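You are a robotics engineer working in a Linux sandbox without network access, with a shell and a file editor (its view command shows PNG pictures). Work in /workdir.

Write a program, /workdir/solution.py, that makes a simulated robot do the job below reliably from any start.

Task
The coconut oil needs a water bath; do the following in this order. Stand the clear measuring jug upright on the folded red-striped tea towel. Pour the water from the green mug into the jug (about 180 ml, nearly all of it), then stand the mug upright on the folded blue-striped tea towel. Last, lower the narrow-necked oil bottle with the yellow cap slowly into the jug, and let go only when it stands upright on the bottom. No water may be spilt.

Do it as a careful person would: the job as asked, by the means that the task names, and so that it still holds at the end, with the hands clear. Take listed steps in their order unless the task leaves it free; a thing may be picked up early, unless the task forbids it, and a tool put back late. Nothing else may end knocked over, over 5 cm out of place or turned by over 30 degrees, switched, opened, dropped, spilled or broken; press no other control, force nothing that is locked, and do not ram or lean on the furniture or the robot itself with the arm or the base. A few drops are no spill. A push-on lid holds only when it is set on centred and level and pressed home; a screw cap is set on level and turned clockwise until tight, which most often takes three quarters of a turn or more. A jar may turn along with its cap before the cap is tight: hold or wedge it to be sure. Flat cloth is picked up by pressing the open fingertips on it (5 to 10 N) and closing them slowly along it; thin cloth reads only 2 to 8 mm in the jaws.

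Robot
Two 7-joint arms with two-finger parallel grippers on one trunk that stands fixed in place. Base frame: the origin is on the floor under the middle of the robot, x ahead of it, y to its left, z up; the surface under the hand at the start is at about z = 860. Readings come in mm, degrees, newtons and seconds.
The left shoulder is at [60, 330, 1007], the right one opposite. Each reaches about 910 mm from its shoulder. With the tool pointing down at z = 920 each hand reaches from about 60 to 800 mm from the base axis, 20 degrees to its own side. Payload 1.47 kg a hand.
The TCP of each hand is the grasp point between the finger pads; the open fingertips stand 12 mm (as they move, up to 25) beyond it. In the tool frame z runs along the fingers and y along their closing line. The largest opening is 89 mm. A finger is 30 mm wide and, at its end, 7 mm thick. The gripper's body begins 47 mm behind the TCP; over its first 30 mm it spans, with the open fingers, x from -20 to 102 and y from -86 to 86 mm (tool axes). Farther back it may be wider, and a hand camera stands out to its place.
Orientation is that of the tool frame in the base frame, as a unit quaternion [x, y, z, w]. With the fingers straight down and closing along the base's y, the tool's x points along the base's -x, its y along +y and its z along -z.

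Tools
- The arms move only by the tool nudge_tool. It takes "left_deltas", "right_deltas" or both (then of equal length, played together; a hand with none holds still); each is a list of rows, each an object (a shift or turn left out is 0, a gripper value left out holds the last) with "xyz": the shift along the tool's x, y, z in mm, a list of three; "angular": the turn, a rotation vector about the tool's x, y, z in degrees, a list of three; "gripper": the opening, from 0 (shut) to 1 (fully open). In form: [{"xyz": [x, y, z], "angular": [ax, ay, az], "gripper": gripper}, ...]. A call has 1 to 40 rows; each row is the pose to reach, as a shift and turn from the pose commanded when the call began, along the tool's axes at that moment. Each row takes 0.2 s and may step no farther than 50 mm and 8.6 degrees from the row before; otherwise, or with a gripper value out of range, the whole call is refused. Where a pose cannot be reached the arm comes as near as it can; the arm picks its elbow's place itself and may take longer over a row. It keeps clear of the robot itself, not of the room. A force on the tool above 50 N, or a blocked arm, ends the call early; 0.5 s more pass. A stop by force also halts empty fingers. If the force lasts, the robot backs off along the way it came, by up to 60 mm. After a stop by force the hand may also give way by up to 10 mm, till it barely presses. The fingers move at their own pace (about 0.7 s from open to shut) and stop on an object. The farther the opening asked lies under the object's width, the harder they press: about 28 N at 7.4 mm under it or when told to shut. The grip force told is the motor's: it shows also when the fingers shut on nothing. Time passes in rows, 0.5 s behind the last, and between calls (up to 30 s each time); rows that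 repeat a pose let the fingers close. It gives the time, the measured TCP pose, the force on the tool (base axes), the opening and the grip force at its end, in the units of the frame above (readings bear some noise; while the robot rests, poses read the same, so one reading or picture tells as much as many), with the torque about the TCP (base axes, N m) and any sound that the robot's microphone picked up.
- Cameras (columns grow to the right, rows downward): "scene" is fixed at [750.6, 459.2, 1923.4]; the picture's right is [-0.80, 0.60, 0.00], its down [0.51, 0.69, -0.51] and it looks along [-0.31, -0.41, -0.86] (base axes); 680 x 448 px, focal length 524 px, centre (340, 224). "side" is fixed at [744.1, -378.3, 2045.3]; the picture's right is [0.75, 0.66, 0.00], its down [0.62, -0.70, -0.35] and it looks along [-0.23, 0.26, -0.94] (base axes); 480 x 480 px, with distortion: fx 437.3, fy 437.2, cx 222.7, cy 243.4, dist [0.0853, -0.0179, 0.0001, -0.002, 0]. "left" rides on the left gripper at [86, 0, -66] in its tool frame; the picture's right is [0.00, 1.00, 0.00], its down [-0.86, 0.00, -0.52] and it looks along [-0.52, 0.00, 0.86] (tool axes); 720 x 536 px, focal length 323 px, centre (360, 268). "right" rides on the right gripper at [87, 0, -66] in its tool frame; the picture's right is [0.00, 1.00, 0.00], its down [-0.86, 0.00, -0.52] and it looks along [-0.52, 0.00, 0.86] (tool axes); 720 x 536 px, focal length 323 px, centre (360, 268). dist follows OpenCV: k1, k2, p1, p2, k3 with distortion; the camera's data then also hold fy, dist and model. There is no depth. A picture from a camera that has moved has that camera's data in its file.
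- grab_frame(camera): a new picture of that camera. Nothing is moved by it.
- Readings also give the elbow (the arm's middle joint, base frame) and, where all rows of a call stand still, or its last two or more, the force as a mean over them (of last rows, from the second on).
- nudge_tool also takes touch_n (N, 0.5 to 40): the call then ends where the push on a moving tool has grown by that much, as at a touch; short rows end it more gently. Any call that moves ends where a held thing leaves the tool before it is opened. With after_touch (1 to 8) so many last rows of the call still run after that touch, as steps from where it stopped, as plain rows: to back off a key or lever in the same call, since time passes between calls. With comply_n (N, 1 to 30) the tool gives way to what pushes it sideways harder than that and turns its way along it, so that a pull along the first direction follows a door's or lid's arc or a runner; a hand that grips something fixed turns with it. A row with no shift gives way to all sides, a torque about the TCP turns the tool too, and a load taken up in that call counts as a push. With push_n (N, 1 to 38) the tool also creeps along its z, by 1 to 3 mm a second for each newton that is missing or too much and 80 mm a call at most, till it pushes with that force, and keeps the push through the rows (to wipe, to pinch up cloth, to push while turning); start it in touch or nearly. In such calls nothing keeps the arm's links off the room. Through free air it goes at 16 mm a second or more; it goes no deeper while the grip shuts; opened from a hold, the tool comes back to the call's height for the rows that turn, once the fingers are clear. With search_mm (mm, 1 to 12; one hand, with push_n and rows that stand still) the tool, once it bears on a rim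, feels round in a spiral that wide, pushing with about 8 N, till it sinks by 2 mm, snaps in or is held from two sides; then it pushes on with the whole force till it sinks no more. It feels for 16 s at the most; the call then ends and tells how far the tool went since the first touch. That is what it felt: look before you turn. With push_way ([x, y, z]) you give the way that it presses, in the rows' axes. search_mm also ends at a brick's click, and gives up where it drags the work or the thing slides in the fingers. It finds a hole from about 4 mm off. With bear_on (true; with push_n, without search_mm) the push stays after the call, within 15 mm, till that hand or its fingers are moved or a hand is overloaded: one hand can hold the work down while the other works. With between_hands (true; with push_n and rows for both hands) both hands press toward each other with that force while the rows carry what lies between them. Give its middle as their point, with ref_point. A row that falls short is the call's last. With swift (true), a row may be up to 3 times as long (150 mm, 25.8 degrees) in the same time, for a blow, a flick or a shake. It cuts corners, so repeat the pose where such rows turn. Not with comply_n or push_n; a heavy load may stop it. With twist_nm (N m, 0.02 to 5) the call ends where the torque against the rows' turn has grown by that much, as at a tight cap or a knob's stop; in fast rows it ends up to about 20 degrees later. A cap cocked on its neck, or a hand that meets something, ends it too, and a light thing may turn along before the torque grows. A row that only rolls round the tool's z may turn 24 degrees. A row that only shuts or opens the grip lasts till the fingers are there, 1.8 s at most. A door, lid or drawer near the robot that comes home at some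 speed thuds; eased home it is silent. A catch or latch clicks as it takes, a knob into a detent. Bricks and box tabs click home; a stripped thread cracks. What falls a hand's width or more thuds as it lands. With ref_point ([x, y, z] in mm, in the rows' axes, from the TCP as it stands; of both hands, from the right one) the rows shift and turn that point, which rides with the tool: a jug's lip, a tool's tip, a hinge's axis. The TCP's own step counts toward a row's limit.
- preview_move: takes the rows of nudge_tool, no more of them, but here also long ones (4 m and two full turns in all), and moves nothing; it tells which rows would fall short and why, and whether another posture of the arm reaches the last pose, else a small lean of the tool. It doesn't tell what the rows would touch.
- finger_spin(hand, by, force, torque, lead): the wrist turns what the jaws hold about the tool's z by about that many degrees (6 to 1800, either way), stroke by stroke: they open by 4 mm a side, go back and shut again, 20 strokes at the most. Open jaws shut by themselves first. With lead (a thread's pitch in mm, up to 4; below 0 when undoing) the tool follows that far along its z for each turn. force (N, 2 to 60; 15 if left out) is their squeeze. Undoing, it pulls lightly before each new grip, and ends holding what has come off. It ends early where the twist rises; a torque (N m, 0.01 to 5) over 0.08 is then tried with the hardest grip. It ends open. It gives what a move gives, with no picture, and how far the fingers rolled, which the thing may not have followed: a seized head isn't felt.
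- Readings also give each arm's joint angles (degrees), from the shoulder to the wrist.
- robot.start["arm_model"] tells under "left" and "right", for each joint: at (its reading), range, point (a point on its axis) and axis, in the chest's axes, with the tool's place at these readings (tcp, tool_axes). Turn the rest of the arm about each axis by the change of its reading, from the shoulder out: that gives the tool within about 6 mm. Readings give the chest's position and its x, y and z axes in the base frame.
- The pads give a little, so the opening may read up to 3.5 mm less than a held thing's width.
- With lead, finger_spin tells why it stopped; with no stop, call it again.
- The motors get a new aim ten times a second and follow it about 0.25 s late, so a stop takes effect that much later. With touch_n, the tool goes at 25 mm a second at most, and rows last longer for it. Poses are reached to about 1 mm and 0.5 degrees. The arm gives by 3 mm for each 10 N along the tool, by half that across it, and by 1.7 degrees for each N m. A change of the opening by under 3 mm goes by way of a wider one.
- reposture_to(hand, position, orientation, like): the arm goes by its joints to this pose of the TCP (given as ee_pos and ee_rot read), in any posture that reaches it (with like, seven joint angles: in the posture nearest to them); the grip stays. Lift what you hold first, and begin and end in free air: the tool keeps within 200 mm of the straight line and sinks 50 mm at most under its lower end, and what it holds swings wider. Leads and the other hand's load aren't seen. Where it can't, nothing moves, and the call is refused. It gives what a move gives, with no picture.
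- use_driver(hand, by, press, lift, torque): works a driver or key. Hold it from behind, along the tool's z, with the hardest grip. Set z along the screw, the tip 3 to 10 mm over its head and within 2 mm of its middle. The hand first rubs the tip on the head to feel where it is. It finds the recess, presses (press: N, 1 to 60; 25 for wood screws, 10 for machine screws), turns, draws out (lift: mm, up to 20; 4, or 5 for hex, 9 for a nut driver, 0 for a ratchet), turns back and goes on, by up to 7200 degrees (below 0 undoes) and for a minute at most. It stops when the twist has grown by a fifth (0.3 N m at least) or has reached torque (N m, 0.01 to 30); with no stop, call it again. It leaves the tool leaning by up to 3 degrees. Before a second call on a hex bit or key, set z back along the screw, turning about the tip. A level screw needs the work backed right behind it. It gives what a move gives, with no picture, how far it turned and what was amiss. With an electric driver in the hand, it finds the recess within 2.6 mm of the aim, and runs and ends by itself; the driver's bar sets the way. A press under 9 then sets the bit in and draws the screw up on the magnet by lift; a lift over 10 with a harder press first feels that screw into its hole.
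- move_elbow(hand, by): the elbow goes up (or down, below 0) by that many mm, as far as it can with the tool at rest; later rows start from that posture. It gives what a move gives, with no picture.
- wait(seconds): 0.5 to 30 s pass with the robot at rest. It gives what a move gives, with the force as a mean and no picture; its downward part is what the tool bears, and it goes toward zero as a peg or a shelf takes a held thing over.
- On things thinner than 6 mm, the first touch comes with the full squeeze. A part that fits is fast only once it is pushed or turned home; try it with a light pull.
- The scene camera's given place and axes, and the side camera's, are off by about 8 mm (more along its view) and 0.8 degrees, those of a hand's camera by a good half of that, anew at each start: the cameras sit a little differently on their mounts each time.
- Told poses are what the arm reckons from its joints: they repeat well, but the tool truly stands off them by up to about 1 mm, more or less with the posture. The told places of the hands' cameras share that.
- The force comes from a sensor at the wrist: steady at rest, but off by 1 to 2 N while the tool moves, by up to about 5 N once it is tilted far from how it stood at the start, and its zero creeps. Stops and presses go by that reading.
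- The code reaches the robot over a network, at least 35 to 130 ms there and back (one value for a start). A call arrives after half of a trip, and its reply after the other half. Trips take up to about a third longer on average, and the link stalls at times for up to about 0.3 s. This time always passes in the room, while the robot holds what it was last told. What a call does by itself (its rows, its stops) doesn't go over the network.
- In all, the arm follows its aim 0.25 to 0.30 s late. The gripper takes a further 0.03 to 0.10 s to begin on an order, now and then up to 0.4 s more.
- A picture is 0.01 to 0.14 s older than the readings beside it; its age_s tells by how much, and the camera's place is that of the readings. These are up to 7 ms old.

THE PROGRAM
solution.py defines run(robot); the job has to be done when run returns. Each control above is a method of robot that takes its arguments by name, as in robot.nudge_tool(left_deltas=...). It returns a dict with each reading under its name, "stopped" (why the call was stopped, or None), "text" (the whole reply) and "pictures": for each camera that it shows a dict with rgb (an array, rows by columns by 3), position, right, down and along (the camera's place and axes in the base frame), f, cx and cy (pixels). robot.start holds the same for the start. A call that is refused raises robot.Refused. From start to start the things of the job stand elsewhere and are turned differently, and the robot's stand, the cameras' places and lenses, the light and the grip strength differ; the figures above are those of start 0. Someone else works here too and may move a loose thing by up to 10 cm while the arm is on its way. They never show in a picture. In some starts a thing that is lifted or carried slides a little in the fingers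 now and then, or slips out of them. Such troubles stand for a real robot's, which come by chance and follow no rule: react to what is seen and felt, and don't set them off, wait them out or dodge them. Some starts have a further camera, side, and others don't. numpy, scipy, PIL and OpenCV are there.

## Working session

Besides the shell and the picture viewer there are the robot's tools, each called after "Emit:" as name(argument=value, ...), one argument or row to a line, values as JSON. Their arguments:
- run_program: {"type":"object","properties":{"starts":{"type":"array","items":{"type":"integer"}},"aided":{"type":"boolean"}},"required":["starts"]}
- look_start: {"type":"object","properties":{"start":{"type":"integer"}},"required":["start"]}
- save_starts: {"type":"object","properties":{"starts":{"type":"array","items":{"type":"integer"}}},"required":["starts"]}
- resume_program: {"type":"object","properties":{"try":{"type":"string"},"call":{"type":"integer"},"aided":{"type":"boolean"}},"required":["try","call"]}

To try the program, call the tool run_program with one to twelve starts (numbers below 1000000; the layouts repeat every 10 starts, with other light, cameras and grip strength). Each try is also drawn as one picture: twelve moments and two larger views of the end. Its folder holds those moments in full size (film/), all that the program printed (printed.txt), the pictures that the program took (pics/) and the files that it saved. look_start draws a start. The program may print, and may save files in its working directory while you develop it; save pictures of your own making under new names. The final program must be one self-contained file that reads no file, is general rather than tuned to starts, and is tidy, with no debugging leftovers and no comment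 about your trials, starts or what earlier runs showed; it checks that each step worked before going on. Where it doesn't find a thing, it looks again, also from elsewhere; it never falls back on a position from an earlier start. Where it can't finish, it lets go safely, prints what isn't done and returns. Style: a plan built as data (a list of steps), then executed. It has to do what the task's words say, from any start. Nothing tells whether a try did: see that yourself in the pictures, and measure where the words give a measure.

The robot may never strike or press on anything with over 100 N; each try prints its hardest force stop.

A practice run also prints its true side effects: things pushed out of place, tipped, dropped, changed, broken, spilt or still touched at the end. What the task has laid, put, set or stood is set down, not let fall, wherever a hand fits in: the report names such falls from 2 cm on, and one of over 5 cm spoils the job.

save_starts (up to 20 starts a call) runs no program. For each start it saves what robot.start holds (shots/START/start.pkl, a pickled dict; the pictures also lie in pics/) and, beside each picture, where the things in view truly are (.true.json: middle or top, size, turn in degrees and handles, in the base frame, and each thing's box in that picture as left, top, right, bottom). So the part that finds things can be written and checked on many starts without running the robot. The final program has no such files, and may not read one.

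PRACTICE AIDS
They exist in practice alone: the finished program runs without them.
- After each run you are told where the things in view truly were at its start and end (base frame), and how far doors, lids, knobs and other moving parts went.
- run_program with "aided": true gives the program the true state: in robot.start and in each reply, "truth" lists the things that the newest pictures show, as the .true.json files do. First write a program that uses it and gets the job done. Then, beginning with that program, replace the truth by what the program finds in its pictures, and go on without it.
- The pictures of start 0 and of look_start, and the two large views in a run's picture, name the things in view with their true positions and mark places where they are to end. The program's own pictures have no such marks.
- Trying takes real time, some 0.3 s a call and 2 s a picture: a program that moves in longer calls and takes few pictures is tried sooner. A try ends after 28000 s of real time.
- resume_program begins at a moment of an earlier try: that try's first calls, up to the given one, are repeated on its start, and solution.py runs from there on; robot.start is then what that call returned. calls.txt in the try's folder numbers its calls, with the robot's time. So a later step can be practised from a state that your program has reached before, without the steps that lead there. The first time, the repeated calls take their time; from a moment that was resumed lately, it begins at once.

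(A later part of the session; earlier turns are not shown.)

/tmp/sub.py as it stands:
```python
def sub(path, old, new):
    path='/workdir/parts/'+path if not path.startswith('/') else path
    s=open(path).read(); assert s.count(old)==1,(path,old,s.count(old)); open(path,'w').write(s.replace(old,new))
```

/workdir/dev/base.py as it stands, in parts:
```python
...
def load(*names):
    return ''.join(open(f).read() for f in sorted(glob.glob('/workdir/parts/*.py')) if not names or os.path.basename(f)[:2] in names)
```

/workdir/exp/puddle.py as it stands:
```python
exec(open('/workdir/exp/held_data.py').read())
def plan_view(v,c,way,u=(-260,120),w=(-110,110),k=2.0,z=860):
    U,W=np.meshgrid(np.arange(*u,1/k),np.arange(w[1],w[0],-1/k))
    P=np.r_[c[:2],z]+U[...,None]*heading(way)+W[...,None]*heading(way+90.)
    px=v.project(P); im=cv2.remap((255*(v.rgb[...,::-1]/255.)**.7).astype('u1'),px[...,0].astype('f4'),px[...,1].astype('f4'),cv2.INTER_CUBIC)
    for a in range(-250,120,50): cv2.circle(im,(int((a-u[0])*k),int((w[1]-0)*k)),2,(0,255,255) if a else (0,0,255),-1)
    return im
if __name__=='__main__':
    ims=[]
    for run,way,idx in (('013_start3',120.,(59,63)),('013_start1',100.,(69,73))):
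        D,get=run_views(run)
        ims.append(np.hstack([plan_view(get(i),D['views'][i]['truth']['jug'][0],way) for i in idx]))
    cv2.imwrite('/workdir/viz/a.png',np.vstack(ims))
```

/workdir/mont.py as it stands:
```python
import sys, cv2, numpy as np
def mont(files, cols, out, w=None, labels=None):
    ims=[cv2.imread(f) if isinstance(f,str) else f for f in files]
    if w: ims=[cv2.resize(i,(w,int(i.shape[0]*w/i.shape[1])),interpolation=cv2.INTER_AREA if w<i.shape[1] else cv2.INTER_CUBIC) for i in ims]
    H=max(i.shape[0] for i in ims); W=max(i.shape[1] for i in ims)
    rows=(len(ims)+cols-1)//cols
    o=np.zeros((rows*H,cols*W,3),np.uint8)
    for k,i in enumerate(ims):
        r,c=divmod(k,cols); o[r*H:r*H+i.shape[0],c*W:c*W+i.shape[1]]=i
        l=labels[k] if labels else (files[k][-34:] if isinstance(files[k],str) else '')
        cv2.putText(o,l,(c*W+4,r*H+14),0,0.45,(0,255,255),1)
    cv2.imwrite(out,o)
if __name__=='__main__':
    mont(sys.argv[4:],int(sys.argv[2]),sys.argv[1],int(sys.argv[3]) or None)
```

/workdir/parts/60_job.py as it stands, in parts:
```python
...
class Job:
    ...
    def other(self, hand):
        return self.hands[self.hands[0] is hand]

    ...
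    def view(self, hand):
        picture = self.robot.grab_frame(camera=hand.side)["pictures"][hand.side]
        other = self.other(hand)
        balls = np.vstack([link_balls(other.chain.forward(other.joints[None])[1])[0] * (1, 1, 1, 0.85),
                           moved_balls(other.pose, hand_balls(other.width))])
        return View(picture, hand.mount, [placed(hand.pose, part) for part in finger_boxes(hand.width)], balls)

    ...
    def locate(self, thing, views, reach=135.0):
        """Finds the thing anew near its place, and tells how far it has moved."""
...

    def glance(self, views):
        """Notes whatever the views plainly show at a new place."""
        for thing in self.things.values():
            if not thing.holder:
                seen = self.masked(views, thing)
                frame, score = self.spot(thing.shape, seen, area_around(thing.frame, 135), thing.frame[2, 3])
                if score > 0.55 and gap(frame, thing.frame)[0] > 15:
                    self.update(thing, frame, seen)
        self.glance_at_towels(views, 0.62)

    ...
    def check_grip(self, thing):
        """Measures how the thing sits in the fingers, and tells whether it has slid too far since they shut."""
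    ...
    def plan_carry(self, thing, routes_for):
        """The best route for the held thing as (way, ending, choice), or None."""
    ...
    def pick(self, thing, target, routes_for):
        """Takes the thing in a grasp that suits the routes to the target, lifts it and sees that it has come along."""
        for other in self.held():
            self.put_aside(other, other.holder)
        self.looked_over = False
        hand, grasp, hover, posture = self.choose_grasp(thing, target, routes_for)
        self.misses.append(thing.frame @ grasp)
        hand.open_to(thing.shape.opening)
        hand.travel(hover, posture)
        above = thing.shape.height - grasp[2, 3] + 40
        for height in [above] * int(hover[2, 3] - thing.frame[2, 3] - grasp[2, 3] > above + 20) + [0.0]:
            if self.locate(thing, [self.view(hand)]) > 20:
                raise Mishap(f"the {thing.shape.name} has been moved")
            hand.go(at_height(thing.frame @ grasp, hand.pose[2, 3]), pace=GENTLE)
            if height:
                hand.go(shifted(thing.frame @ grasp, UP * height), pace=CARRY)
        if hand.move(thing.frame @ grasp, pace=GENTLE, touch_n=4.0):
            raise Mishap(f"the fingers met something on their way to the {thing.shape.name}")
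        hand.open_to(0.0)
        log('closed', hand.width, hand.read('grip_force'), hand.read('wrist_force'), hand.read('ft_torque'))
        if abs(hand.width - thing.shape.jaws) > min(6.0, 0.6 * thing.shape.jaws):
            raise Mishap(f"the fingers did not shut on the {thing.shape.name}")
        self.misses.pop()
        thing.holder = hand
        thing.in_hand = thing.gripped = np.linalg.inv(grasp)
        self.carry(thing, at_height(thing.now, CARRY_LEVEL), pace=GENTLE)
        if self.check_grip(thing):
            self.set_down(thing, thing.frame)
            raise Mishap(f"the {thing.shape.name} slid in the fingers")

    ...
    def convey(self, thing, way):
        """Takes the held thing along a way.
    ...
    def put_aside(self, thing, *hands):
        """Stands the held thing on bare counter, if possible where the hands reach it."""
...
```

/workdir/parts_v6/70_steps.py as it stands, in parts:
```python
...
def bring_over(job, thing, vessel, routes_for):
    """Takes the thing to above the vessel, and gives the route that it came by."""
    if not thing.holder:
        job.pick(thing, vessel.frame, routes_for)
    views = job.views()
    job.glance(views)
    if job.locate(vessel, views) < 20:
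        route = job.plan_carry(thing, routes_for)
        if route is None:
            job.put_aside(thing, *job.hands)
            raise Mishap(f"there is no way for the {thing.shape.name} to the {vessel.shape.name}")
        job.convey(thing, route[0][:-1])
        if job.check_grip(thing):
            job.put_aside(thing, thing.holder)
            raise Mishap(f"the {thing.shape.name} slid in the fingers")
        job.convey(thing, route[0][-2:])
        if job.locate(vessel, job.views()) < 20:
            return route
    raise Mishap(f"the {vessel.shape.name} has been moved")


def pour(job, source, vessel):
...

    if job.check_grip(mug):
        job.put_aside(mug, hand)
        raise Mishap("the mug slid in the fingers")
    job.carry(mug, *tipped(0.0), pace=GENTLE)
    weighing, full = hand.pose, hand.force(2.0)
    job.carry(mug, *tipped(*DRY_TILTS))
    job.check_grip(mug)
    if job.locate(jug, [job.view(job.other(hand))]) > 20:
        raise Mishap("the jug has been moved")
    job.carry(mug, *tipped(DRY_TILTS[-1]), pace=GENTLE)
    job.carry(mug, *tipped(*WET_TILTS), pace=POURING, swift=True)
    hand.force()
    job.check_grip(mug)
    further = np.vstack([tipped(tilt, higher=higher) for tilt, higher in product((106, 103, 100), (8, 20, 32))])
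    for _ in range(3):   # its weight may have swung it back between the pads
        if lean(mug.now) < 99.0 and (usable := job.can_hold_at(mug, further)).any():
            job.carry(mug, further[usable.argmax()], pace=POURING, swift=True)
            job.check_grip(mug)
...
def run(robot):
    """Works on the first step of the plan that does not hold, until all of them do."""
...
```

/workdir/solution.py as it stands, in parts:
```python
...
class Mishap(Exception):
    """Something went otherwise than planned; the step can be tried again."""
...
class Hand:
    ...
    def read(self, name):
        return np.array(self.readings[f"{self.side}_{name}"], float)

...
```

View /workdir/runs/027_start207/film.png

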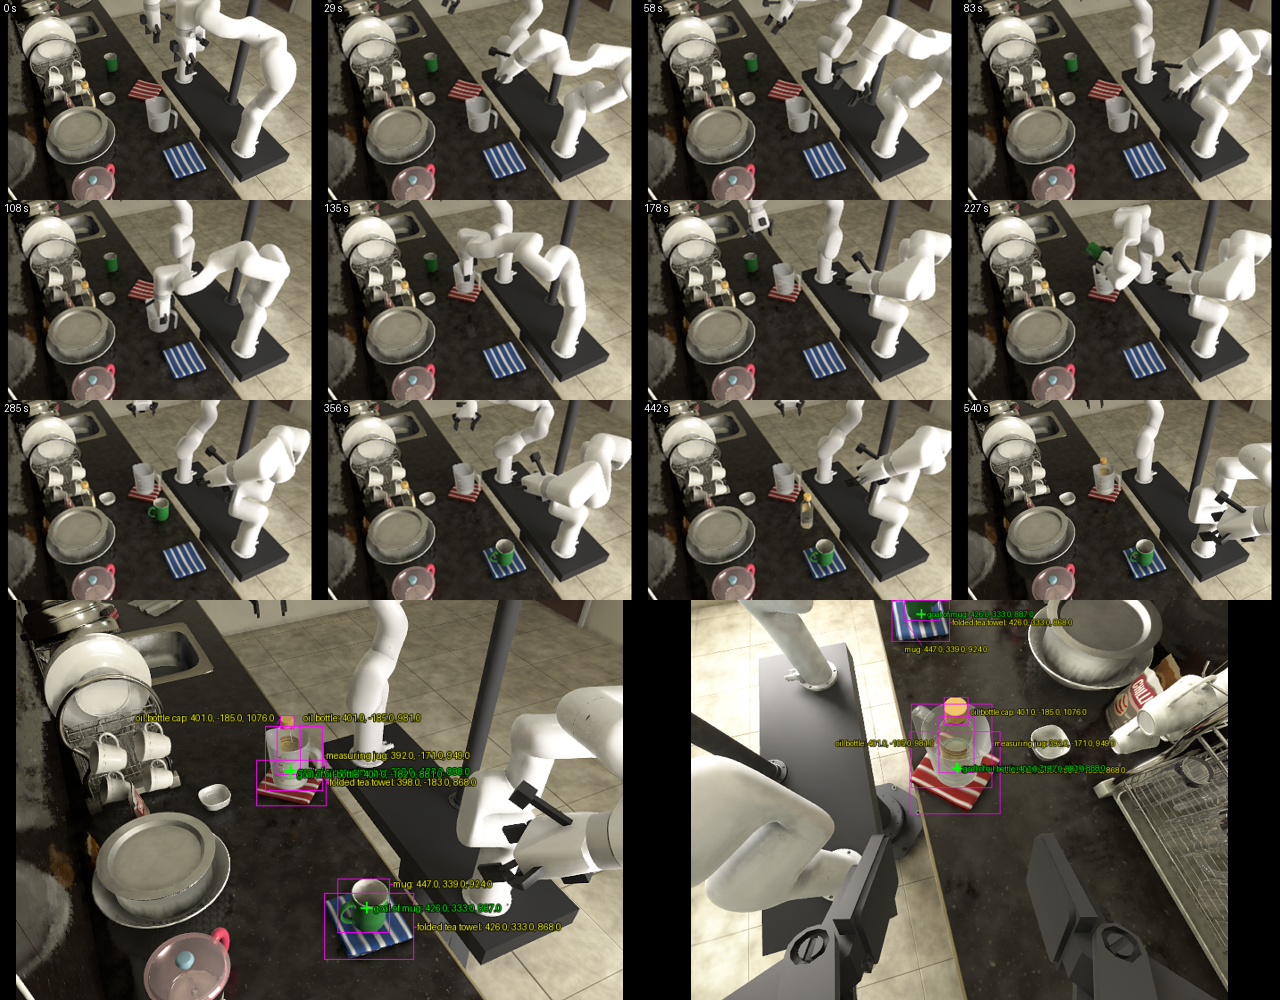

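```bash
cd /workdir; ls runs/027_start207 runs/027_start207/film; ls runs/027_start207/pics | grep png | wc -l; ls runs/027_start207/pics | grep png | tail -45 | tr '\n' ' '; echo; sed -n '225,342p' runs/027_start207/calls.txt | cut -c1-110 | head -130; cat exp/pud3.py
```

```text
runs/027_start207:
calls.txt
film
film.png
pics
printed.txt
solution.py

runs/027_start207/film:
00_0s.png
01_29s.png
02_58s.png
03_83s.png
04_108s.png
05_135s.png
06_178s.png
07_227s.png
08_285s.png
09_356s.png
10_442s.png
11_540s.png
104
228_left.png 229_left.png 230_right.png 241_left.png 245_left.png 246_right.png 257_left.png 258_right.png 264_right.png 268_right.png 272_right.png 273_left.png 274_right.png 280_right.png 288_right.png 297_right.png 299_right.png 303_left.png 308_left.png 315_left.png 316_right.png 321_left.png 322_right.png 331_right.png 334_right.png 339_right.png 340_left.png 341_right.png 343_left.png 345_left.png 346_left.png 347_right.png 350_left.png 354_left.png 355_left.png 356_right.png 360_right.png 362_left.png 363_right.png 364_right.png 373_right.png 376_left.png 377_right.png 385_left.png 386_right.png 
225 370.1 s wait
226 372.4 s nudge_tool
227 372.5 s grab_frame
228 374.1 s nudge_tool
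229 375.7 s nudge_tool
230 375.7 s grab_frame
231 378.4 s nudge_tool
232 379.5 s nudge_tool
233 381.9 s nudge_tool
234 381.9 s grab_frame
235 382.0 s grab_frame
236 382.1 s grab_frame
237 384.4 s nudge_tool
238 390.4 s nudge_tool
239 396.5 s nudge_tool
240 403.8 s nudge_tool
241 403.9 s grab_frame
242 405.5 s nudge_tool
243 406.6 s wait
244 409.1 s nudge_tool
245 410.3 s wait
246 412.7 s nudge_tool
247 413.8 s wait
248 415.0 s wait
249 415.0 s grab_frame
250 416.2 s nudge_tool
251 419.0 s nudge_tool
252 420.0 s nudge_tool
253 422.5 s nudge_tool
254 427.9 s nudge_tool
255 429.4 s reposture_to
256 430.6 s wait
257 430.6 s grab_frame
258 432.8 s nudge_tool
259 432.9 s grab_frame
260 435.1 s nudge_tool
261 436.1 s reposture_to
262 437.2 s wait
263 437.3 s grab_frame
264 439.7 s nudge_tool
265 440.7 s reposture_to
266 441.9 s wait
267 441.9 s grab_frame
268 444.8 s nudge_tool
269 446.0 s reposture_to
270 447.1 s wait
271 449.2 s nudge_tool
272 450.5 s reposture_to
273 451.6 s wait
274 451.7 s grab_frame
275 451.7 s grab_frame
276 454.5 s nudge_tool
277 456.9 s nudge_tool
278 458.0 s reposture_to
279 459.2 s wait
280 459.2 s grab_frame
281 459.3 s grab_frame
282 461.3 s nudge_tool
283 463.9 s nudge_tool
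284 465.4 s reposture_to
285 466.6 s wait
286 469.1 s nudge_tool
287 470.2 s reposture_to
288 471.3 s wait
289 471.6 s grab_frame
290 473.2 s nudge_tool
291 474.8 s nudge_tool
292 474.8 s grab_frame
293 476.5 s nudge_tool
294 479.1 s nudge_tool
295 480.6 s nudge_tool
296 483.0 s nudge_tool
297 483.0 s grab_frame
298 483.1 s grab_frame
299 483.2 s grab_frame
300 485.6 s nudge_tool
301 485.7 s grab_frame
302 487.7 s nudge_tool
303 487.8 s grab_frame
304 488.1 s grab_frame
305 488.1 s grab_frame
306 490.5 s nudge_tool
307 490.6 s grab_frame
308 492.6 s nudge_tool
309 493.5 s reposture_to
310 494.7 s wait
311 494.7 s grab_frame
312 495.0 s grab_frame
313 495.1 s grab_frame
314 499.2 s nudge_tool
315 502.7 s nudge_tool
316 505.3 s nudge_tool
317 505.3 s grab_frame
318 508.2 s nudge_tool
319 508.2 s grab_frame
320 508.3 s grab_frame
321 508.4 s grab_frame
322 510.1 s nudge_tool
323 511.2 s wait
324 518.8 s nudge_tool
325 519.9 s wait
326 522.2 s nudge_tool
327 523.3 s wait
328 524.5 s wait
329 524.5 s grab_frame
330 525.8 s nudge_tool
331 528.5 s nudge_tool
332 528.6 s grab_frame
333 528.6 s grab_frame
334 530.8 s nudge_tool
335 532.3 s reposture_to
336 533.5 s wait
337 535.4 s nudge_tool
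338 536.9 s reposture_to
339 538.0 s wait
340 540.2 s nudge_tool
341 540.3 s grab_frame
342 540.4 s grab_frame
exec(open('/workdir/exp/puddle.py').read().split('if __name__')[0])
import glob,os,re
runs=sorted(os.path.basename(p) for p in glob.glob(f'/workdir/runs/{sys.argv[1]}_*'))
ims=[]
for run in runs:
    txt=open(f'/workdir/runs/{run}/log.txt').read()
    if 'poured' not in txt or not os.path.exists(f'/workdir/runs/{run}/dev.pkl'): continue
    D,get=run_views(run); V=D['views']
    pre=txt[:txt.index(' poured ')]
    way=float(re.findall(r'carry \S+ \(\S+, (\d+), ',pre)[-1]); n=int(re.search(r'v(\d+)\] poured',txt).group(1))
    c=V[n]['things']['jug'][0][:3,3]
    P=np.array([np.r_[c[:2],860]+u*heading(way)+w*heading(way+90.) for u in range(-230,-69,20) for w in (-40,0,40)])
    def merit(i):
        v=get(i); hulls=[placed(F,SH[k].hull) for k,(F,h) in V[i]['things'].items()]
        ahead=((P-v.origin)@v.axes[:,2]>0)
        return (sample(v.behind(hulls).clear,v.project(P))*ahead).mean()**3/np.linalg.norm(v.origin-P.mean(0))
    best=sorted(range(n+1,len(V)),key=merit)[-1]
    im=plan_view(get(best),c,way,u=(-270,60),w=(-95,95),k=1.5)
    cv2.putText(im,f'{run} v{best} '+re.search(r'poured \[\D*(\d+)',txt.replace('float64','')).group(1)+' ml',(5,18),0,.55,(0,255,255),1)
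    ims.append(im)
while len(ims)%3: ims.append(0*ims[0])
cv2.imwrite('/workdir/viz/a.png',np.vstack([np.hstack(ims[i:i+3]) for i in range(0,len(ims),3)]))
```

```bash
cd /workdir; P=runs/027_start207/pics; python3 mont.py viz/a.png 4 400 $P/257_left.png $P/258_right.png $P/273_left.png $P/274_right.png $P/297_right.png $P/299_right.png $P/303_left.png $P/308_left.png $P/315_left.png $P/316_right.png $P/321_left.png $P/322_right.png $P/331_right.png $P/334_right.png $P/339_right.png $P/340_left.png $P/341_right.png $P/343_left.png $P/345_left.png $P/346_left.png $P/347_right.png $P/350_left.png $P/354_left.png $P/355_left.png
```

```text
(no output)
```

View /workdir/viz/a.png

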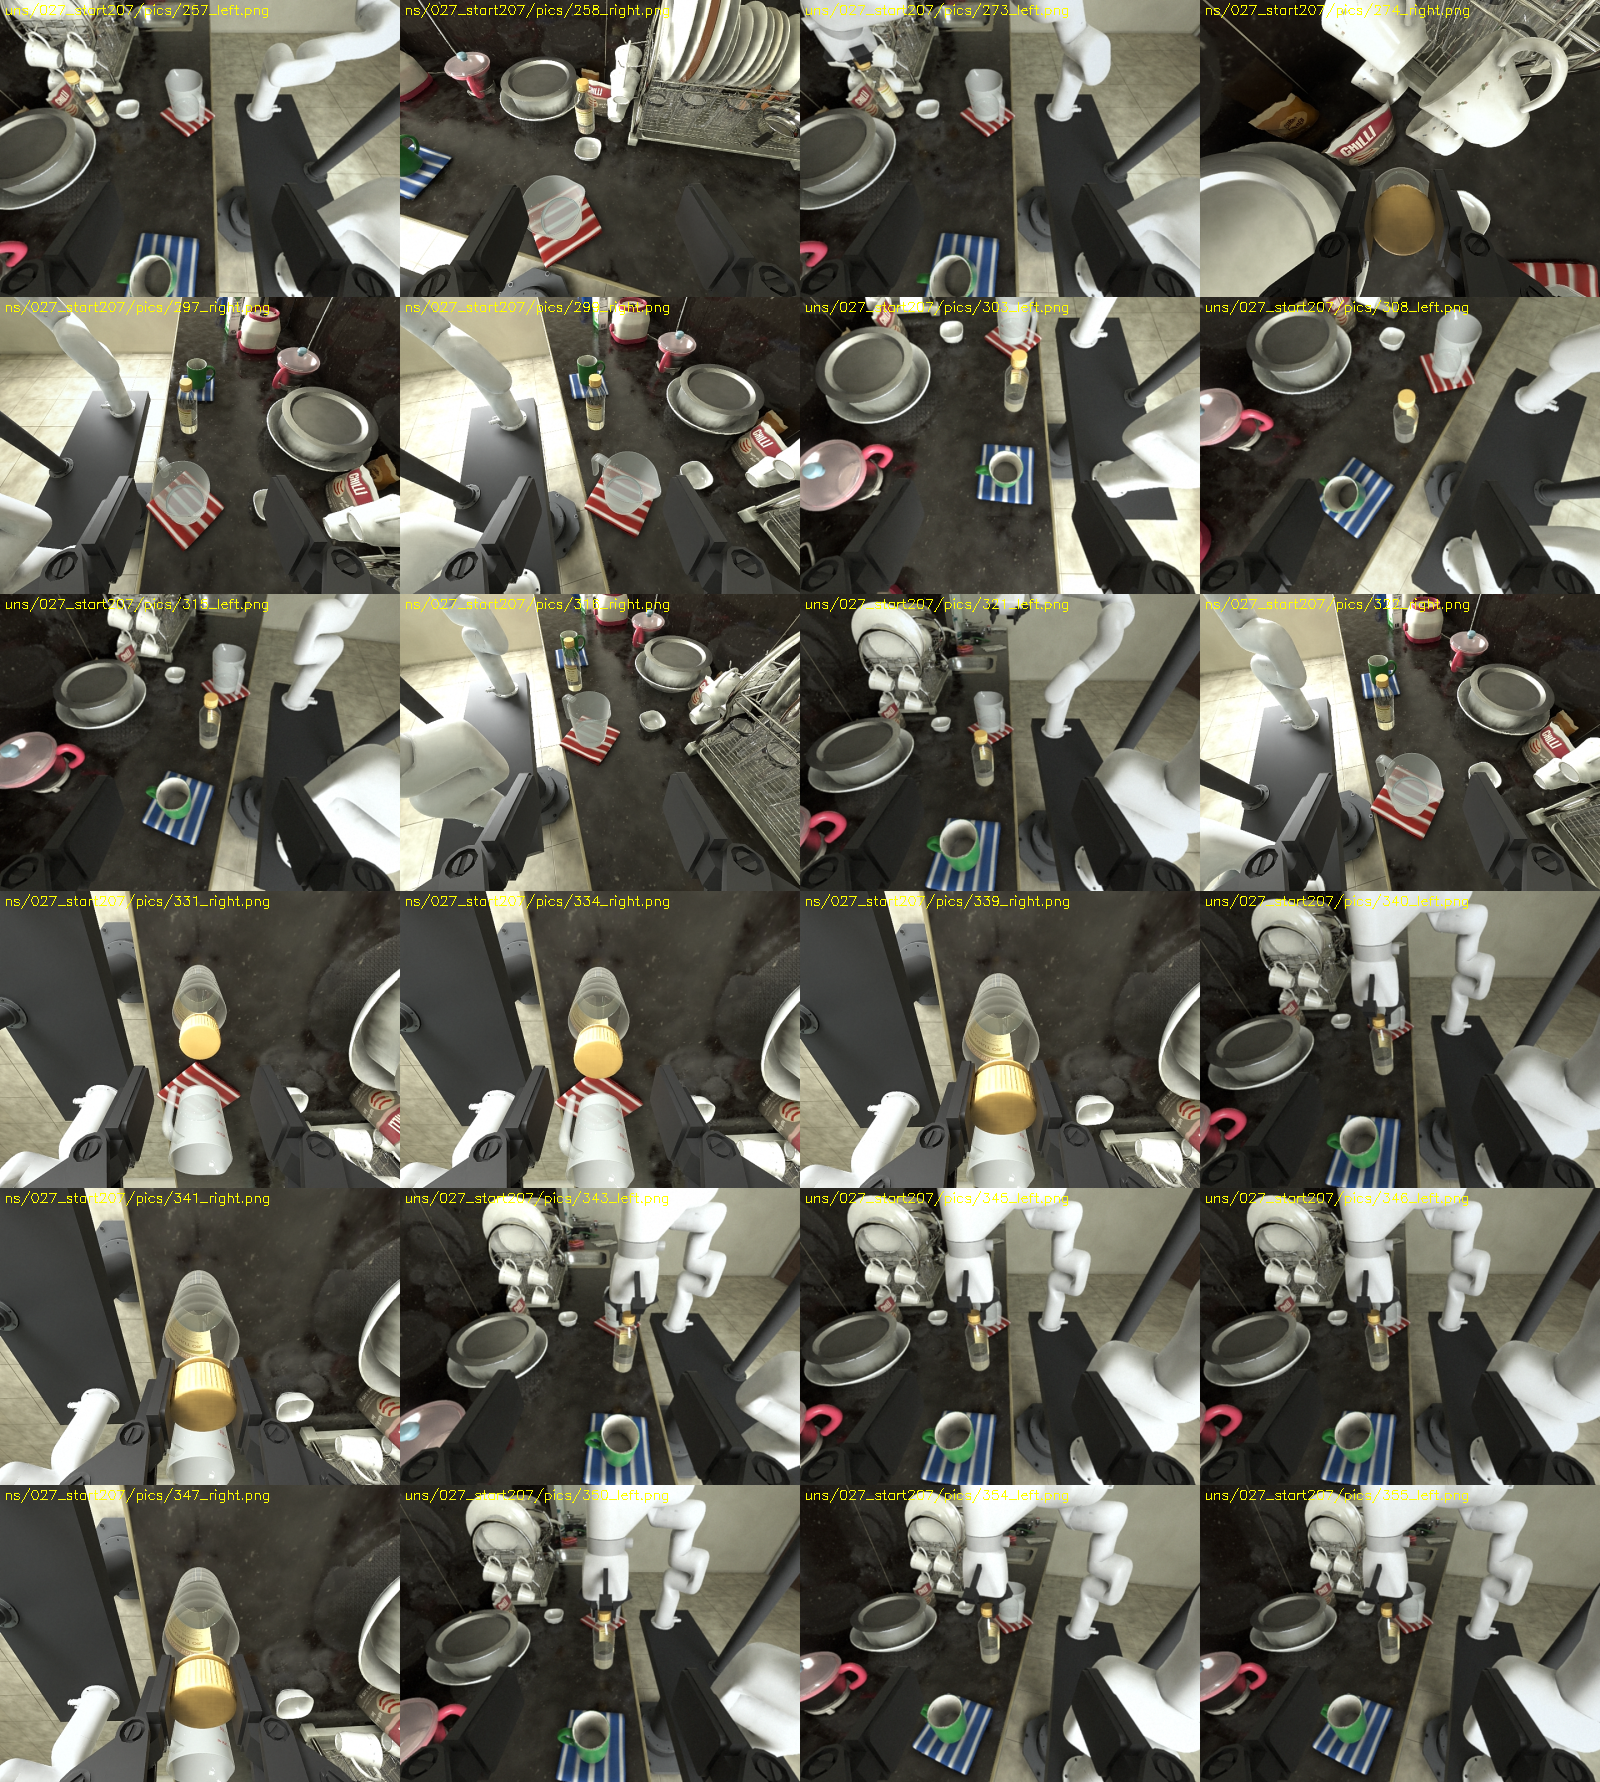

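```bash
cd /workdir; cat runs/027_start207/pics/257_left.json | head -c 600; echo; cat runs/027_start207/printed.txt | head -c 1500; cat > exp/water.py <<'E'
import sys,glob,json,re,os,cv2,numpy as np
# usage: water.py run  'start:mx,my,bx,by,jx,jy' ...   (mug at start, mug at end, jug at end)
def crop(run,P,R,lo,hi,steep):
    fs=sorted(glob.glob(f'{run}/pics/*_left.json')+glob.glob(f'{run}/pics/*_right.json'),key=lambda f:int(os.path.basename(f).split('_')[0]))
    fs=fs[int(lo*len(fs)):int(hi*len(fs))]
    best=None
    for f in fs:
        c=json.load(open(f)); o=np.array(c['position']); A=np.array([c['right'],c['down'],c['along']]); l=A@(P-o)
        if l[2]<60: continue
        u,v=l[:2]/l[2]*c['f']+(c['cx'],c['cy']); r=R*c['f']/l[2]
        if not(r<u<720-r and 0.5*r<v<400): continue
        d=np.linalg.norm(P-o); el=np.degrees(np.arcsin((o[2]-P[2])/d))
        m=d/100+abs(el-steep)/8
        if best is None or m<best[0]: best=m,f,u,v,r
    if best is None: return np.zeros((150,150,3),np.uint8)
    _,f,u,v,r=best; im=cv2.imread(f[:-4]+'png'); s=75/r
    out=cv2.warpAffine(im,np.array([[s,0,75-s*u],[0,s,75-s*v]]),(150,150),flags=cv2.INTER_AREA)
    cv2.putText(out,run[-3:]+' '+os.path.basename(f)[:5],(2,11),0,.4,(0,255,255),1); return out
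cols=[]
for a in sys.argv[2:]:
    s,v=a.split(':'); v=list(map(float,v.split(','))); run=f'runs/{sys.argv[1]}_start{s}'
    cols.append(np.vstack([crop(run,np.r_[v[0:2],930],75,.2,.5,85),crop(run,np.r_[v[2:4],945],75,.7,.9,85),crop(run,np.r_[v[4:6],930],100,.33,.45,40),crop(run,np.r_[v[4:6],930],100,.55,.83,40)]))
cv2.imwrite('viz/a.png',np.hstack(cols))
E
python3 exp/water.py 027 200:531,-532,516,345,391,-186 201:423,-517,554,310,458,-184 202:445,-488,502,429,423,-176 203:407,-501,495,367,445,-191 204:382,-445,483,361,382,-66 205:520,-569,443,422,433,-135 206:377,-492,499,363,427,-171 207:510,-482,428,339,401,-182 208:375,-492,427,374,371,-125 209:485,-409,500,402,444,-96
```

```text
{"position": [340.4, 323.3, 1387.4], "right": [-1.0, -0.0052, 0.0008], "down": [-0.0048, 0.8305, -0.557], "along": [0.0023, -0.557, -0.8305], "f": 323.3, "cx": 360.0, "cy": 268.0, "age_s": 0.098}
lower the bottle into the jug: there is no way for the bottle to the jug
lower the bottle into the jug: the jug is not seen standing
lower the bottle into the jug: the jug is not seen standing
All is done.
```

View /workdir/viz/a.png

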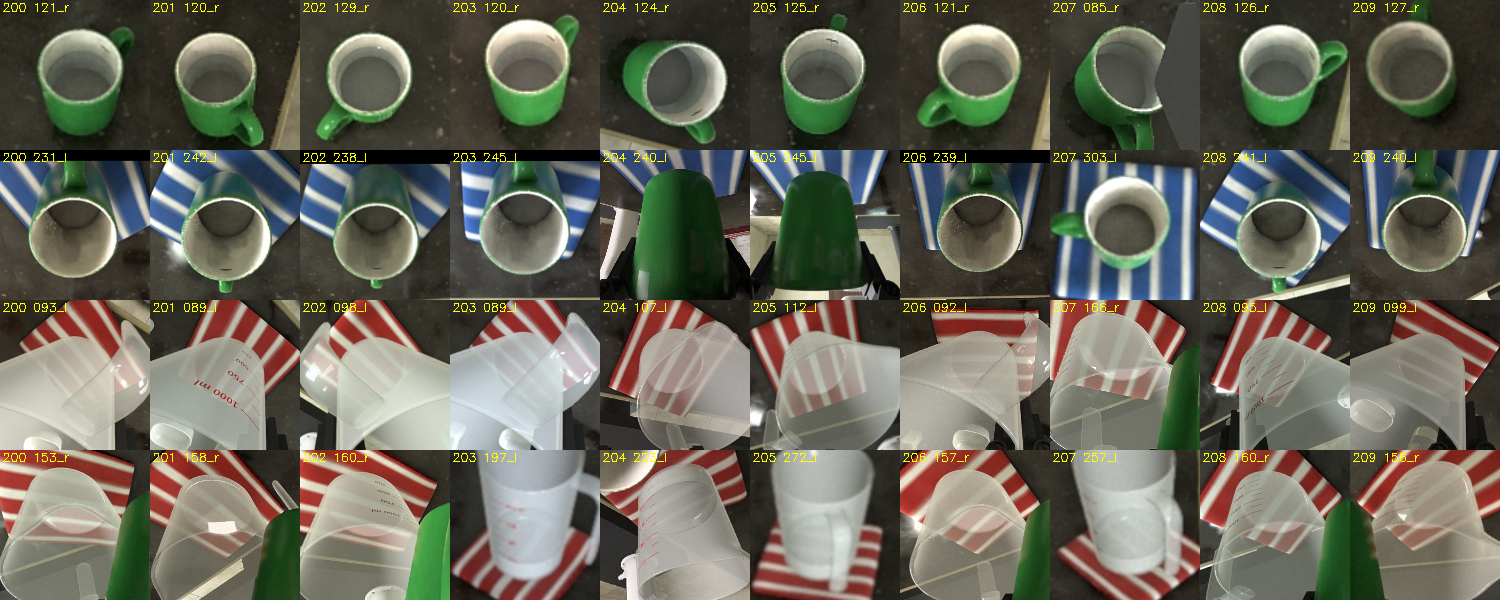

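```bash
cd /workdir; cp solution.py /workdir/exp/final_027.py; python3 - <<'E'
exec(open('/tmp/sub.py').read())
sub('70_steps.py', '''        job.pick(thing, vessel.frame, routes_for)
    views = job.views()
    job.glance(views)
    if job.locate(vessel, views) < 20:
        route = job.plan_carry(thing, routes_for)
        if route is None:
            job.put_aside(thing, *job.hands)
            raise Mishap(f"there is no way for the {thing.shape.name} to the {vessel.shape.name}")
        job.convey(thing, route[0][:-1])
        if job.check_grip(thing):
            job.put_aside(thing, thing.holder)
            raise Mishap(f"the {thing.shape.name} slid in the fingers")
        job.convey(thing, route[0][-2:])
        if job.locate(vessel, job.views()) < 20:
            return route
    raise Mishap(f"the {vessel.shape.name} has been moved")
''', '''        job.pick(thing, vessel.frame, routes_for)
        views = job.views()
        job.glance(views)
        job.confirm(vessel, views)
    route = job.plan_carry(thing, routes_for)
    if route is None:
        job.put_aside(thing, *job.hands)
        raise Mishap(f"there is no way for the {thing.shape.name} to the {vessel.shape.name}")
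    job.convey(thing, route[0][:-1])
    if job.check_grip(thing):
        job.put_aside(thing, thing.holder)
        raise Mishap(f"the {thing.shape.name} slid in the fingers")
    job.convey(thing, route[0][-2:])
    job.confirm(vessel, job.views())
    return route
''')
sub('70_steps.py', '''    if job.locate(jug, [job.view(job.other(hand))]) > 20:
        raise Mishap("the jug has been moved")
''', '''    job.confirm(jug, [job.view(job.other(hand))])
''')
sub('60_job.py', '''            if self.locate(thing, [self.view(hand)]) > 20:
                raise Mishap(f"the {thing.shape.name} has been moved")
''', '''            self.confirm(thing, [self.view(hand)])
''')
sub('60_job.py', '''    def glance(self, views):
''', '''    def confirm(self, thing, views):
        """Makes sure that the thing is still about where the plans took it to be."""
        if self.locate(thing, views) > 20:
            raise Mishap(f"the {thing.shape.name} has been moved")

    def glance(self, views):
''')
E
./build.sh
```

```text
1626 solution.py
```

Emit:
run_program(
  starts=[207,210,211,212,213,214,215,216,218,219],
  aided=false,
)

```text
start 207: the program ran to its end; ended at 433 s after 271 calls; force stops 0; side effects: none; picture: runs/028_start207/film.png
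truly, at the start (base frame, mm): measuring jug middle [430.0, 103.0, 932.0], turned 127.0 degrees; folded tea towel middle [398.0, -182.0, 868.0], turned 45.0 degrees; mug middle [505.0, -500.0, 907.0], turned -104.0 degrees; folded tea towel middle [426.0, 333.0, 868.0], turned 175.0 degrees; oil bottle middle [730.0, -147.0, 960.0], turned -86.0 degrees; jug top [439.0, 91.0, 864.0], turned 127.0 degrees; oil bottle cap middle [730.0, -147.0, 1055.0], turned -86.0 degrees; tea cup middle [737.0, -262.0, 1068.0], turned -176.0 degrees; small dip bowl middle [625.0, -186.0, 879.0], turned -84.0 degrees
truly, at the end (base frame, mm): measuring jug middle [391.0, -171.0, 949.0], turned 127.0 degrees; folded tea towel middle [398.0, -183.0, 868.0], turned 45.0 degrees; mug middle [444.0, 333.0, 924.0], turned -20.0 degrees; folded tea towel middle [426.0, 333.0, 868.0], turned 175.0 degrees; oil bottle middle [399.0, -184.0, 981.0], turned -86.0 degrees; jug top [400.0, -182.0, 881.0], turned 127.0 degrees; oil bottle cap middle [399.0, -184.0, 1076.0], turned -86.0 degrees
truly, parts that move: beater turns from 0 (shut) to 360 (open) degrees: -0 at the start, -0 to -0 on the way, -0 at the end; grinder speed dial turns from 0 (shut) to 120 (open) degrees: 0 at the start, 0 to 0 on the way, 0 at the end
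All is done.
real 1036 cpu 29 MB 386

start 210: the program ran to its end; ended at 456 s after 260 calls; force stops 0; side effects: none; picture: runs/028_start210/film.png
truly, at the start (base frame, mm): measuring jug middle [462.0, 93.0, 932.0], turned 162.0 degrees; folded tea towel middle [390.0, -186.0, 868.0], turned -29.0 degrees; mug middle [536.0, -550.0, 907.0], turned -74.0 degrees; folded tea towel middle [513.0, 342.0, 868.0], turned 121.0 degrees; oil bottle middle [730.0, -147.0, 960.0], turned -86.0 degrees; jug top [476.0, 89.0, 864.0], turned 162.0 degrees; oil bottle cap middle [730.0, -147.0, 1055.0], turned -86.0 degrees; tea cup middle [737.0, -262.0, 1068.0], turned -176.0 degrees
truly, at the end (base frame, mm): measuring jug middle [377.0, -180.0, 949.0], turned 162.0 degrees; folded tea towel middle [390.0, -186.0, 868.0], turned -29.0 degrees; mug middle [533.0, 345.0, 924.0], turned 0.0 degrees; folded tea towel middle [513.0, 342.0, 868.0], turned 121.0 degrees; oil bottle middle [392.0, -184.0, 981.0], turned -56.0 degrees; jug top [390.0, -184.0, 881.0], turned 162.0 degrees; oil bottle cap middle [392.0, -184.0, 1076.0], turned -56.0 degrees
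truly, parts that move: beater turns from 0 (shut) to 360 (open) degrees: -0 at the start, -0 to -0 on the way, -0 at the end; grinder speed dial turns from 0 (shut) to 120 (open) degrees: 0 at the start, 0 to 0 on the way, 0 at the end; drive coupler turns from 0 (shut) to 360 (open) degrees: 0 at the start, 0 to 0 on the way, 0 at the end
All is done.
real 1160 cpu 32 MB 390

start 211: the program ran to its end; ended at 505 s after 304 calls; force stops 0; side effects: none; picture: runs/028_start211/film.png
truly, at the start (base frame, mm): measuring jug middle [591.0, 88.0, 932.0], turned -91.0 degrees; folded tea towel middle [460.0, -182.0, 868.0], turned 94.0 degrees; mug middle [408.0, -505.0, 907.0], turned 140.0 degrees; folded tea towel middle [549.0, 308.0, 868.0], turned 151.0 degrees; oil bottle middle [659.0, -60.0, 960.0], turned -13.0 degrees; jug top [591.0, 103.0, 864.0], turned -91.0 degrees; oil bottle cap middle [659.0, -60.0, 1055.0], turned -13.0 degrees
truly, at the end (base frame, mm): measuring jug middle [459.0, -198.0, 949.0], turned -90.0 degrees; folded tea towel middle [460.0, -183.0, 868.0], turned 94.0 degrees; mug middle [530.0, 307.0, 924.0], turned -174.0 degrees; folded tea towel middle [549.0, 308.0, 868.0], turned 151.0 degrees; oil bottle middle [460.0, -183.0, 981.0], turned -13.0 degrees; jug top [459.0, -184.0, 881.0], turned -90.0 degrees; oil bottle cap middle [460.0, -183.0, 1076.0], turned -13.0 degrees
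truly, parts that move: beater turns from 0 (shut) to 360 (open) degrees: -0 at the start, -0 to -0 on the way, -0 at the end
pour the mug's water into the jug: the mug slid in the fingers
All is done.
real 1256 cpu 33 MB 390

start 212: the program ran to its end; ended at 498 s after 296 calls; force stops 0; side effects: none; picture: runs/028_start212/film.png
truly, at the start (base frame, mm): measuring jug middle [429.0, 136.0, 932.0], turned 88.0 degrees; folded tea towel middle [425.0, -177.0, 868.0], turned 179.0 degrees; mug middle [439.0, -470.0, 907.0], turned 109.0 degrees; folded tea towel middle [498.0, 428.0, 868.0], turned -39.0 degrees; oil bottle middle [730.0, -97.0, 960.0], turned -86.0 degrees; jug top [428.0, 121.0, 864.0], turned 88.0 degrees; oil bottle cap middle [730.0, -97.0, 1055.0], turned -86.0 degrees; tea cup middle [737.0, -212.0, 1068.0], turned -176.0 degrees; small dip bowl middle [625.0, -136.0, 879.0], turned -84.0 degrees
truly, at the end (base frame, mm): measuring jug middle [423.0, -163.0, 949.0], turned 89.0 degrees; folded tea towel middle [426.0, -178.0, 868.0], turned 179.0 degrees; mug middle [516.0, 423.0, 924.0], turned -20.0 degrees; folded tea towel middle [498.0, 428.0, 868.0], turned -39.0 degrees; oil bottle middle [425.0, -177.0, 981.0], turned -86.0 degrees; jug top [423.0, -177.0, 881.0], turned 89.0 degrees; oil bottle cap middle [425.0, -177.0, 1076.0], turned -86.0 degrees
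truly, parts that move: beater turns from 0 (shut) to 360 (open) degrees: -0 at the start, -0 to -0 on the way, -0 at the end; grinder speed dial turns from 0 (shut) to 120 (open) degrees: 0 at the start, 0 to 0 on the way, 0 at the end; drive coupler turns from 0 (shut) to 360 (open) degrees: 0 at the start, 0 to 0 on the way, 0 at the end
stand the jug on the red towel: the jug has been moved
All is done.
real 1296 cpu 37 MB 385

start 213: the program ran to its end; ended at 453 s after 267 calls; force stops 0; side effects: none; picture: runs/028_start213/film.png
truly, at the start (base frame, mm): measuring jug middle [456.0, 135.0, 932.0], turned 166.0 degrees; folded tea towel middle [445.0, -191.0, 868.0], turned -20.0 degrees; mug middle [399.0, -518.0, 907.0], turned -115.0 degrees; folded tea towel middle [493.0, 360.0, 868.0], turned -13.0 degrees; oil bottle middle [730.0, -97.0, 960.0], turned -86.0 degrees; jug top [470.0, 132.0, 864.0], turned 166.0 degrees
truly, at the end (base frame, mm): measuring jug middle [435.0, -185.0, 949.0], turned 168.0 degrees; folded tea towel middle [445.0, -191.0, 868.0], turned -20.0 degrees; mug middle [513.0, 367.0, 924.0], turned 1.0 degrees; folded tea towel middle [492.0, 360.0, 868.0], turned -13.0 degrees; oil bottle middle [447.0, -189.0, 981.0], turned -86.0 degrees; jug top [449.0, -188.0, 881.0], turned 168.0 degrees; oil bottle cap middle [447.0, -189.0, 1076.0], turned -86.0 degrees
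truly, parts that move: beater turns from 0 (shut) to 360 (open) degrees: -0 at the start, -0 to -0 on the way, -0 at the end; grinder speed dial turns from 0 (shut) to 120 (open) degrees: 0 at the start, 0 to 0 on the way, 0 at the end
All is done.
real 1145 cpu 31 MB 385

start 214: the program ran to its end; ended at 423 s after 265 calls; force stops 0; side effects: none; picture: runs/028_start214/film.png
truly, at the start (base frame, mm): measuring jug middle [455.0, 134.0, 932.0], turned -166.0 degrees; folded tea towel middle [381.0, -67.0, 868.0], turned 77.0 degrees; mug middle [369.0, -459.0, 907.0], turned -133.0 degrees; folded tea towel middle [480.0, 357.0, 868.0], turned 144.0 degrees; oil bottle middle [564.0, -25.0, 960.0], turned -40.0 degrees; jug top [469.0, 138.0, 864.0], turned -166.0 degrees; oil bottle cap middle [564.0, -25.0, 1055.0], turned -40.0 degrees; tea cup middle [737.0, -212.0, 1068.0], turned -176.0 degrees; small dip bowl middle [625.0, -136.0, 879.0], turned -84.0 degrees
truly, at the end (base frame, mm): measuring jug middle [368.0, -69.0, 949.0], turned -165.0 degrees; folded tea towel middle [381.0, -68.0, 868.0], turned 77.0 degrees; mug middle [465.0, 360.0, 924.0], turned -180.0 degrees; folded tea towel middle [481.0, 357.0, 868.0], turned 144.0 degrees; oil bottle middle [384.0, -67.0, 981.0], turned -40.0 degrees; jug top [382.0, -65.0, 881.0], turned -165.0 degrees; oil bottle cap middle [384.0, -67.0, 1076.0], turned -40.0 degrees
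truly, parts that move: beater turns from 0 (shut) to 360 (open) degrees: -0 at the start, -0 to -0 on the way, -0 at the end
All is done.
real 983 cpu 32 MB 384

start 215: the program ran to its end; ended at 469 s after 269 calls; force stops 0; side effects: none; picture: runs/028_start215/film.png
truly, at the start (base frame, mm): measuring jug middle [385.0, 155.0, 932.0], turned 119.0 degrees; folded tea towel middle [433.0, -137.0, 868.0], turned 93.0 degrees; mug middle [533.0, -583.0, 907.0], turned -47.0 degrees; folded tea towel middle [439.0, 421.0, 868.0], turned 95.0 degrees; oil bottle middle [730.0, -97.0, 960.0], turned -86.0 degrees; jug top [392.0, 142.0, 864.0], turned 119.0 degrees
truly, at the end (base frame, mm): measuring jug middle [426.0, -122.0, 949.0], turned 118.0 degrees; folded tea towel middle [433.0, -138.0, 868.0], turned 93.0 degrees; mug middle [425.0, 423.0, 924.0], turned -174.0 degrees; folded tea towel middle [439.0, 421.0, 868.0], turned 95.0 degrees; oil bottle middle [434.0, -137.0, 981.0], turned -86.0 degrees; jug top [433.0, -135.0, 881.0], turned 118.0 degrees; oil bottle cap middle [434.0, -137.0, 1076.0], turned -86.0 degrees
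truly, parts that move: beater turns from 0 (shut) to 360 (open) degrees: -0 at the start, -0 to -0 on the way, -0 at the end; grinder speed dial turns from 0 (shut) to 120 (open) degrees: 0 at the start, 0 to 0 on the way, 0 at the end; drive coupler turns from 0 (shut) to 360 (open) degrees: 0 at the start, 0 to 0 on the way, 0 at the end
All is done.
real 1211 cpu 28 MB 385

start 216: the program ran to its end; ended at 792 s after 474 calls; force stops 0; side effects: none; picture: runs/028_start216/film.png
truly, at the start (base frame, mm): measuring jug middle [483.0, 80.0, 932.0], turned 160.0 degrees; folded tea towel middle [429.0, -170.0, 868.0], turned 23.0 degrees; mug middle [388.0, -476.0, 907.0], turned 55.0 degrees; folded tea towel middle [499.0, 366.0, 868.0], turned -93.0 degrees; oil bottle middle [730.0, -97.0, 960.0], turned -86.0 degrees; jug top [497.0, 75.0, 864.0], turned 160.0 degrees; oil bottle cap middle [730.0, -97.0, 1055.0], turned -86.0 degrees; tea cup middle [737.0, -212.0, 1068.0], turned -176.0 degrees
truly, at the end (base frame, mm): measuring jug middle [416.0, -166.0, 949.0], turned 161.0 degrees; folded tea towel middle [429.0, -171.0, 868.0], turned 23.0 degrees; mug middle [518.0, 367.0, 924.0], turned 2.0 degrees; folded tea towel middle [499.0, 366.0, 868.0], turned -92.0 degrees; oil bottle middle [431.0, -172.0, 981.0], turned -86.0 degrees; jug top [430.0, -170.0, 881.0], turned 161.0 degrees; oil bottle cap middle [431.0, -172.0, 1076.0], turned -86.0 degrees
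truly, parts that move: grinder speed dial turns from 0 (shut) to 120 (open) degrees: 0 at the start, 0 to 0 on the way, 0 at the end
find the things: the bottle was not found
find the things: the bottle was not found
find the things: the bottle was not found
find the things: the bottle was not found
find the things: the bottle was not found
All is done.
real 2174 cpu 107 MB 380

start 218: the program ran to its end; ended at 441 s after 266 calls; force stops 0; side effects: none; picture: runs/028_start218/film.png
truly, at the start (base frame, mm): measuring jug middle [369.0, 124.0, 932.0], turned 104.0 degrees; folded tea towel middle [370.0, -127.0, 868.0], turned 33.0 degrees; mug middle [361.0, -503.0, 907.0], turned -144.0 degrees; folded tea towel middle [419.0, 373.0, 868.0], turned 128.0 degrees; oil bottle middle [730.0, -97.0, 960.0], turned -86.0 degrees; jug top [373.0, 110.0, 864.0], turned 104.0 degrees
truly, at the end (base frame, mm): measuring jug middle [367.0, -111.0, 949.0], turned 104.0 degrees; folded tea towel middle [370.0, -129.0, 868.0], turned 33.0 degrees; mug middle [411.0, 378.0, 924.0], turned 165.0 degrees; folded tea towel middle [420.0, 373.0, 868.0], turned 128.0 degrees; oil bottle middle [373.0, -124.0, 981.0], turned -86.0 degrees; jug top [371.0, -126.0, 881.0], turned 104.0 degrees; oil bottle cap middle [373.0, -124.0, 1076.0], turned -86.0 degrees
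truly, parts that move: beater turns from 0 (shut) to 360 (open) degrees: -0 at the start, -0 to -0 on the way, -0 at the end; grinder speed dial turns from 0 (shut) to 120 (open) degrees: 0 at the start, 0 to 0 on the way, 0 at the end
All is done.
real 1093 cpu 28 MB 384

start 219: the program ran to its end; ended at 592 s after 374 calls; force stops 0; side effects: none; picture: runs/028_start219/film.png
truly, at the start (base frame, mm): measuring jug middle [421.0, 171.0, 932.0], turned 99.0 degrees; folded tea towel middle [446.0, -94.0, 868.0], turned -156.0 degrees; mug middle [503.0, -416.0, 907.0], turned -22.0 degrees; folded tea towel middle [500.0, 401.0, 868.0], turned -137.0 degrees; oil bottle middle [602.0, 40.0, 960.0], turned 21.0 degrees; jug top [423.0, 157.0, 864.0], turned 99.0 degrees; oil bottle cap middle [602.0, 40.0, 1055.0], turned 21.0 degrees; tea cup middle [737.0, -162.0, 1068.0], turned -176.0 degrees
truly, at the end (base frame, mm): measuring jug middle [442.0, -82.0, 949.0], turned 97.0 degrees; folded tea towel middle [447.0, -95.0, 868.0], turned -156.0 degrees; mug middle [514.0, 388.0, 924.0], turned -41.0 degrees; folded tea towel middle [499.0, 401.0, 868.0], turned -137.0 degrees; oil bottle middle [445.0, -95.0, 981.0], turned 21.0 degrees; jug top [444.0, -96.0, 881.0], turned 97.0 degrees; oil bottle cap middle [445.0, -95.0, 1076.0], turned 21.0 degrees
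truly, parts that move: beater turns from 0 (shut) to 360 (open) degrees: -0 at the start, -0 to -0 on the way, -0 at the end
stand the jug on the red towel: the jug has been moved
pour the mug's water into the jug: the mug slid in the fingers
pour the mug's water into the jug: the mug slipped out of the fingers
All is done.
real 1663 cpu 44 MB 386
```

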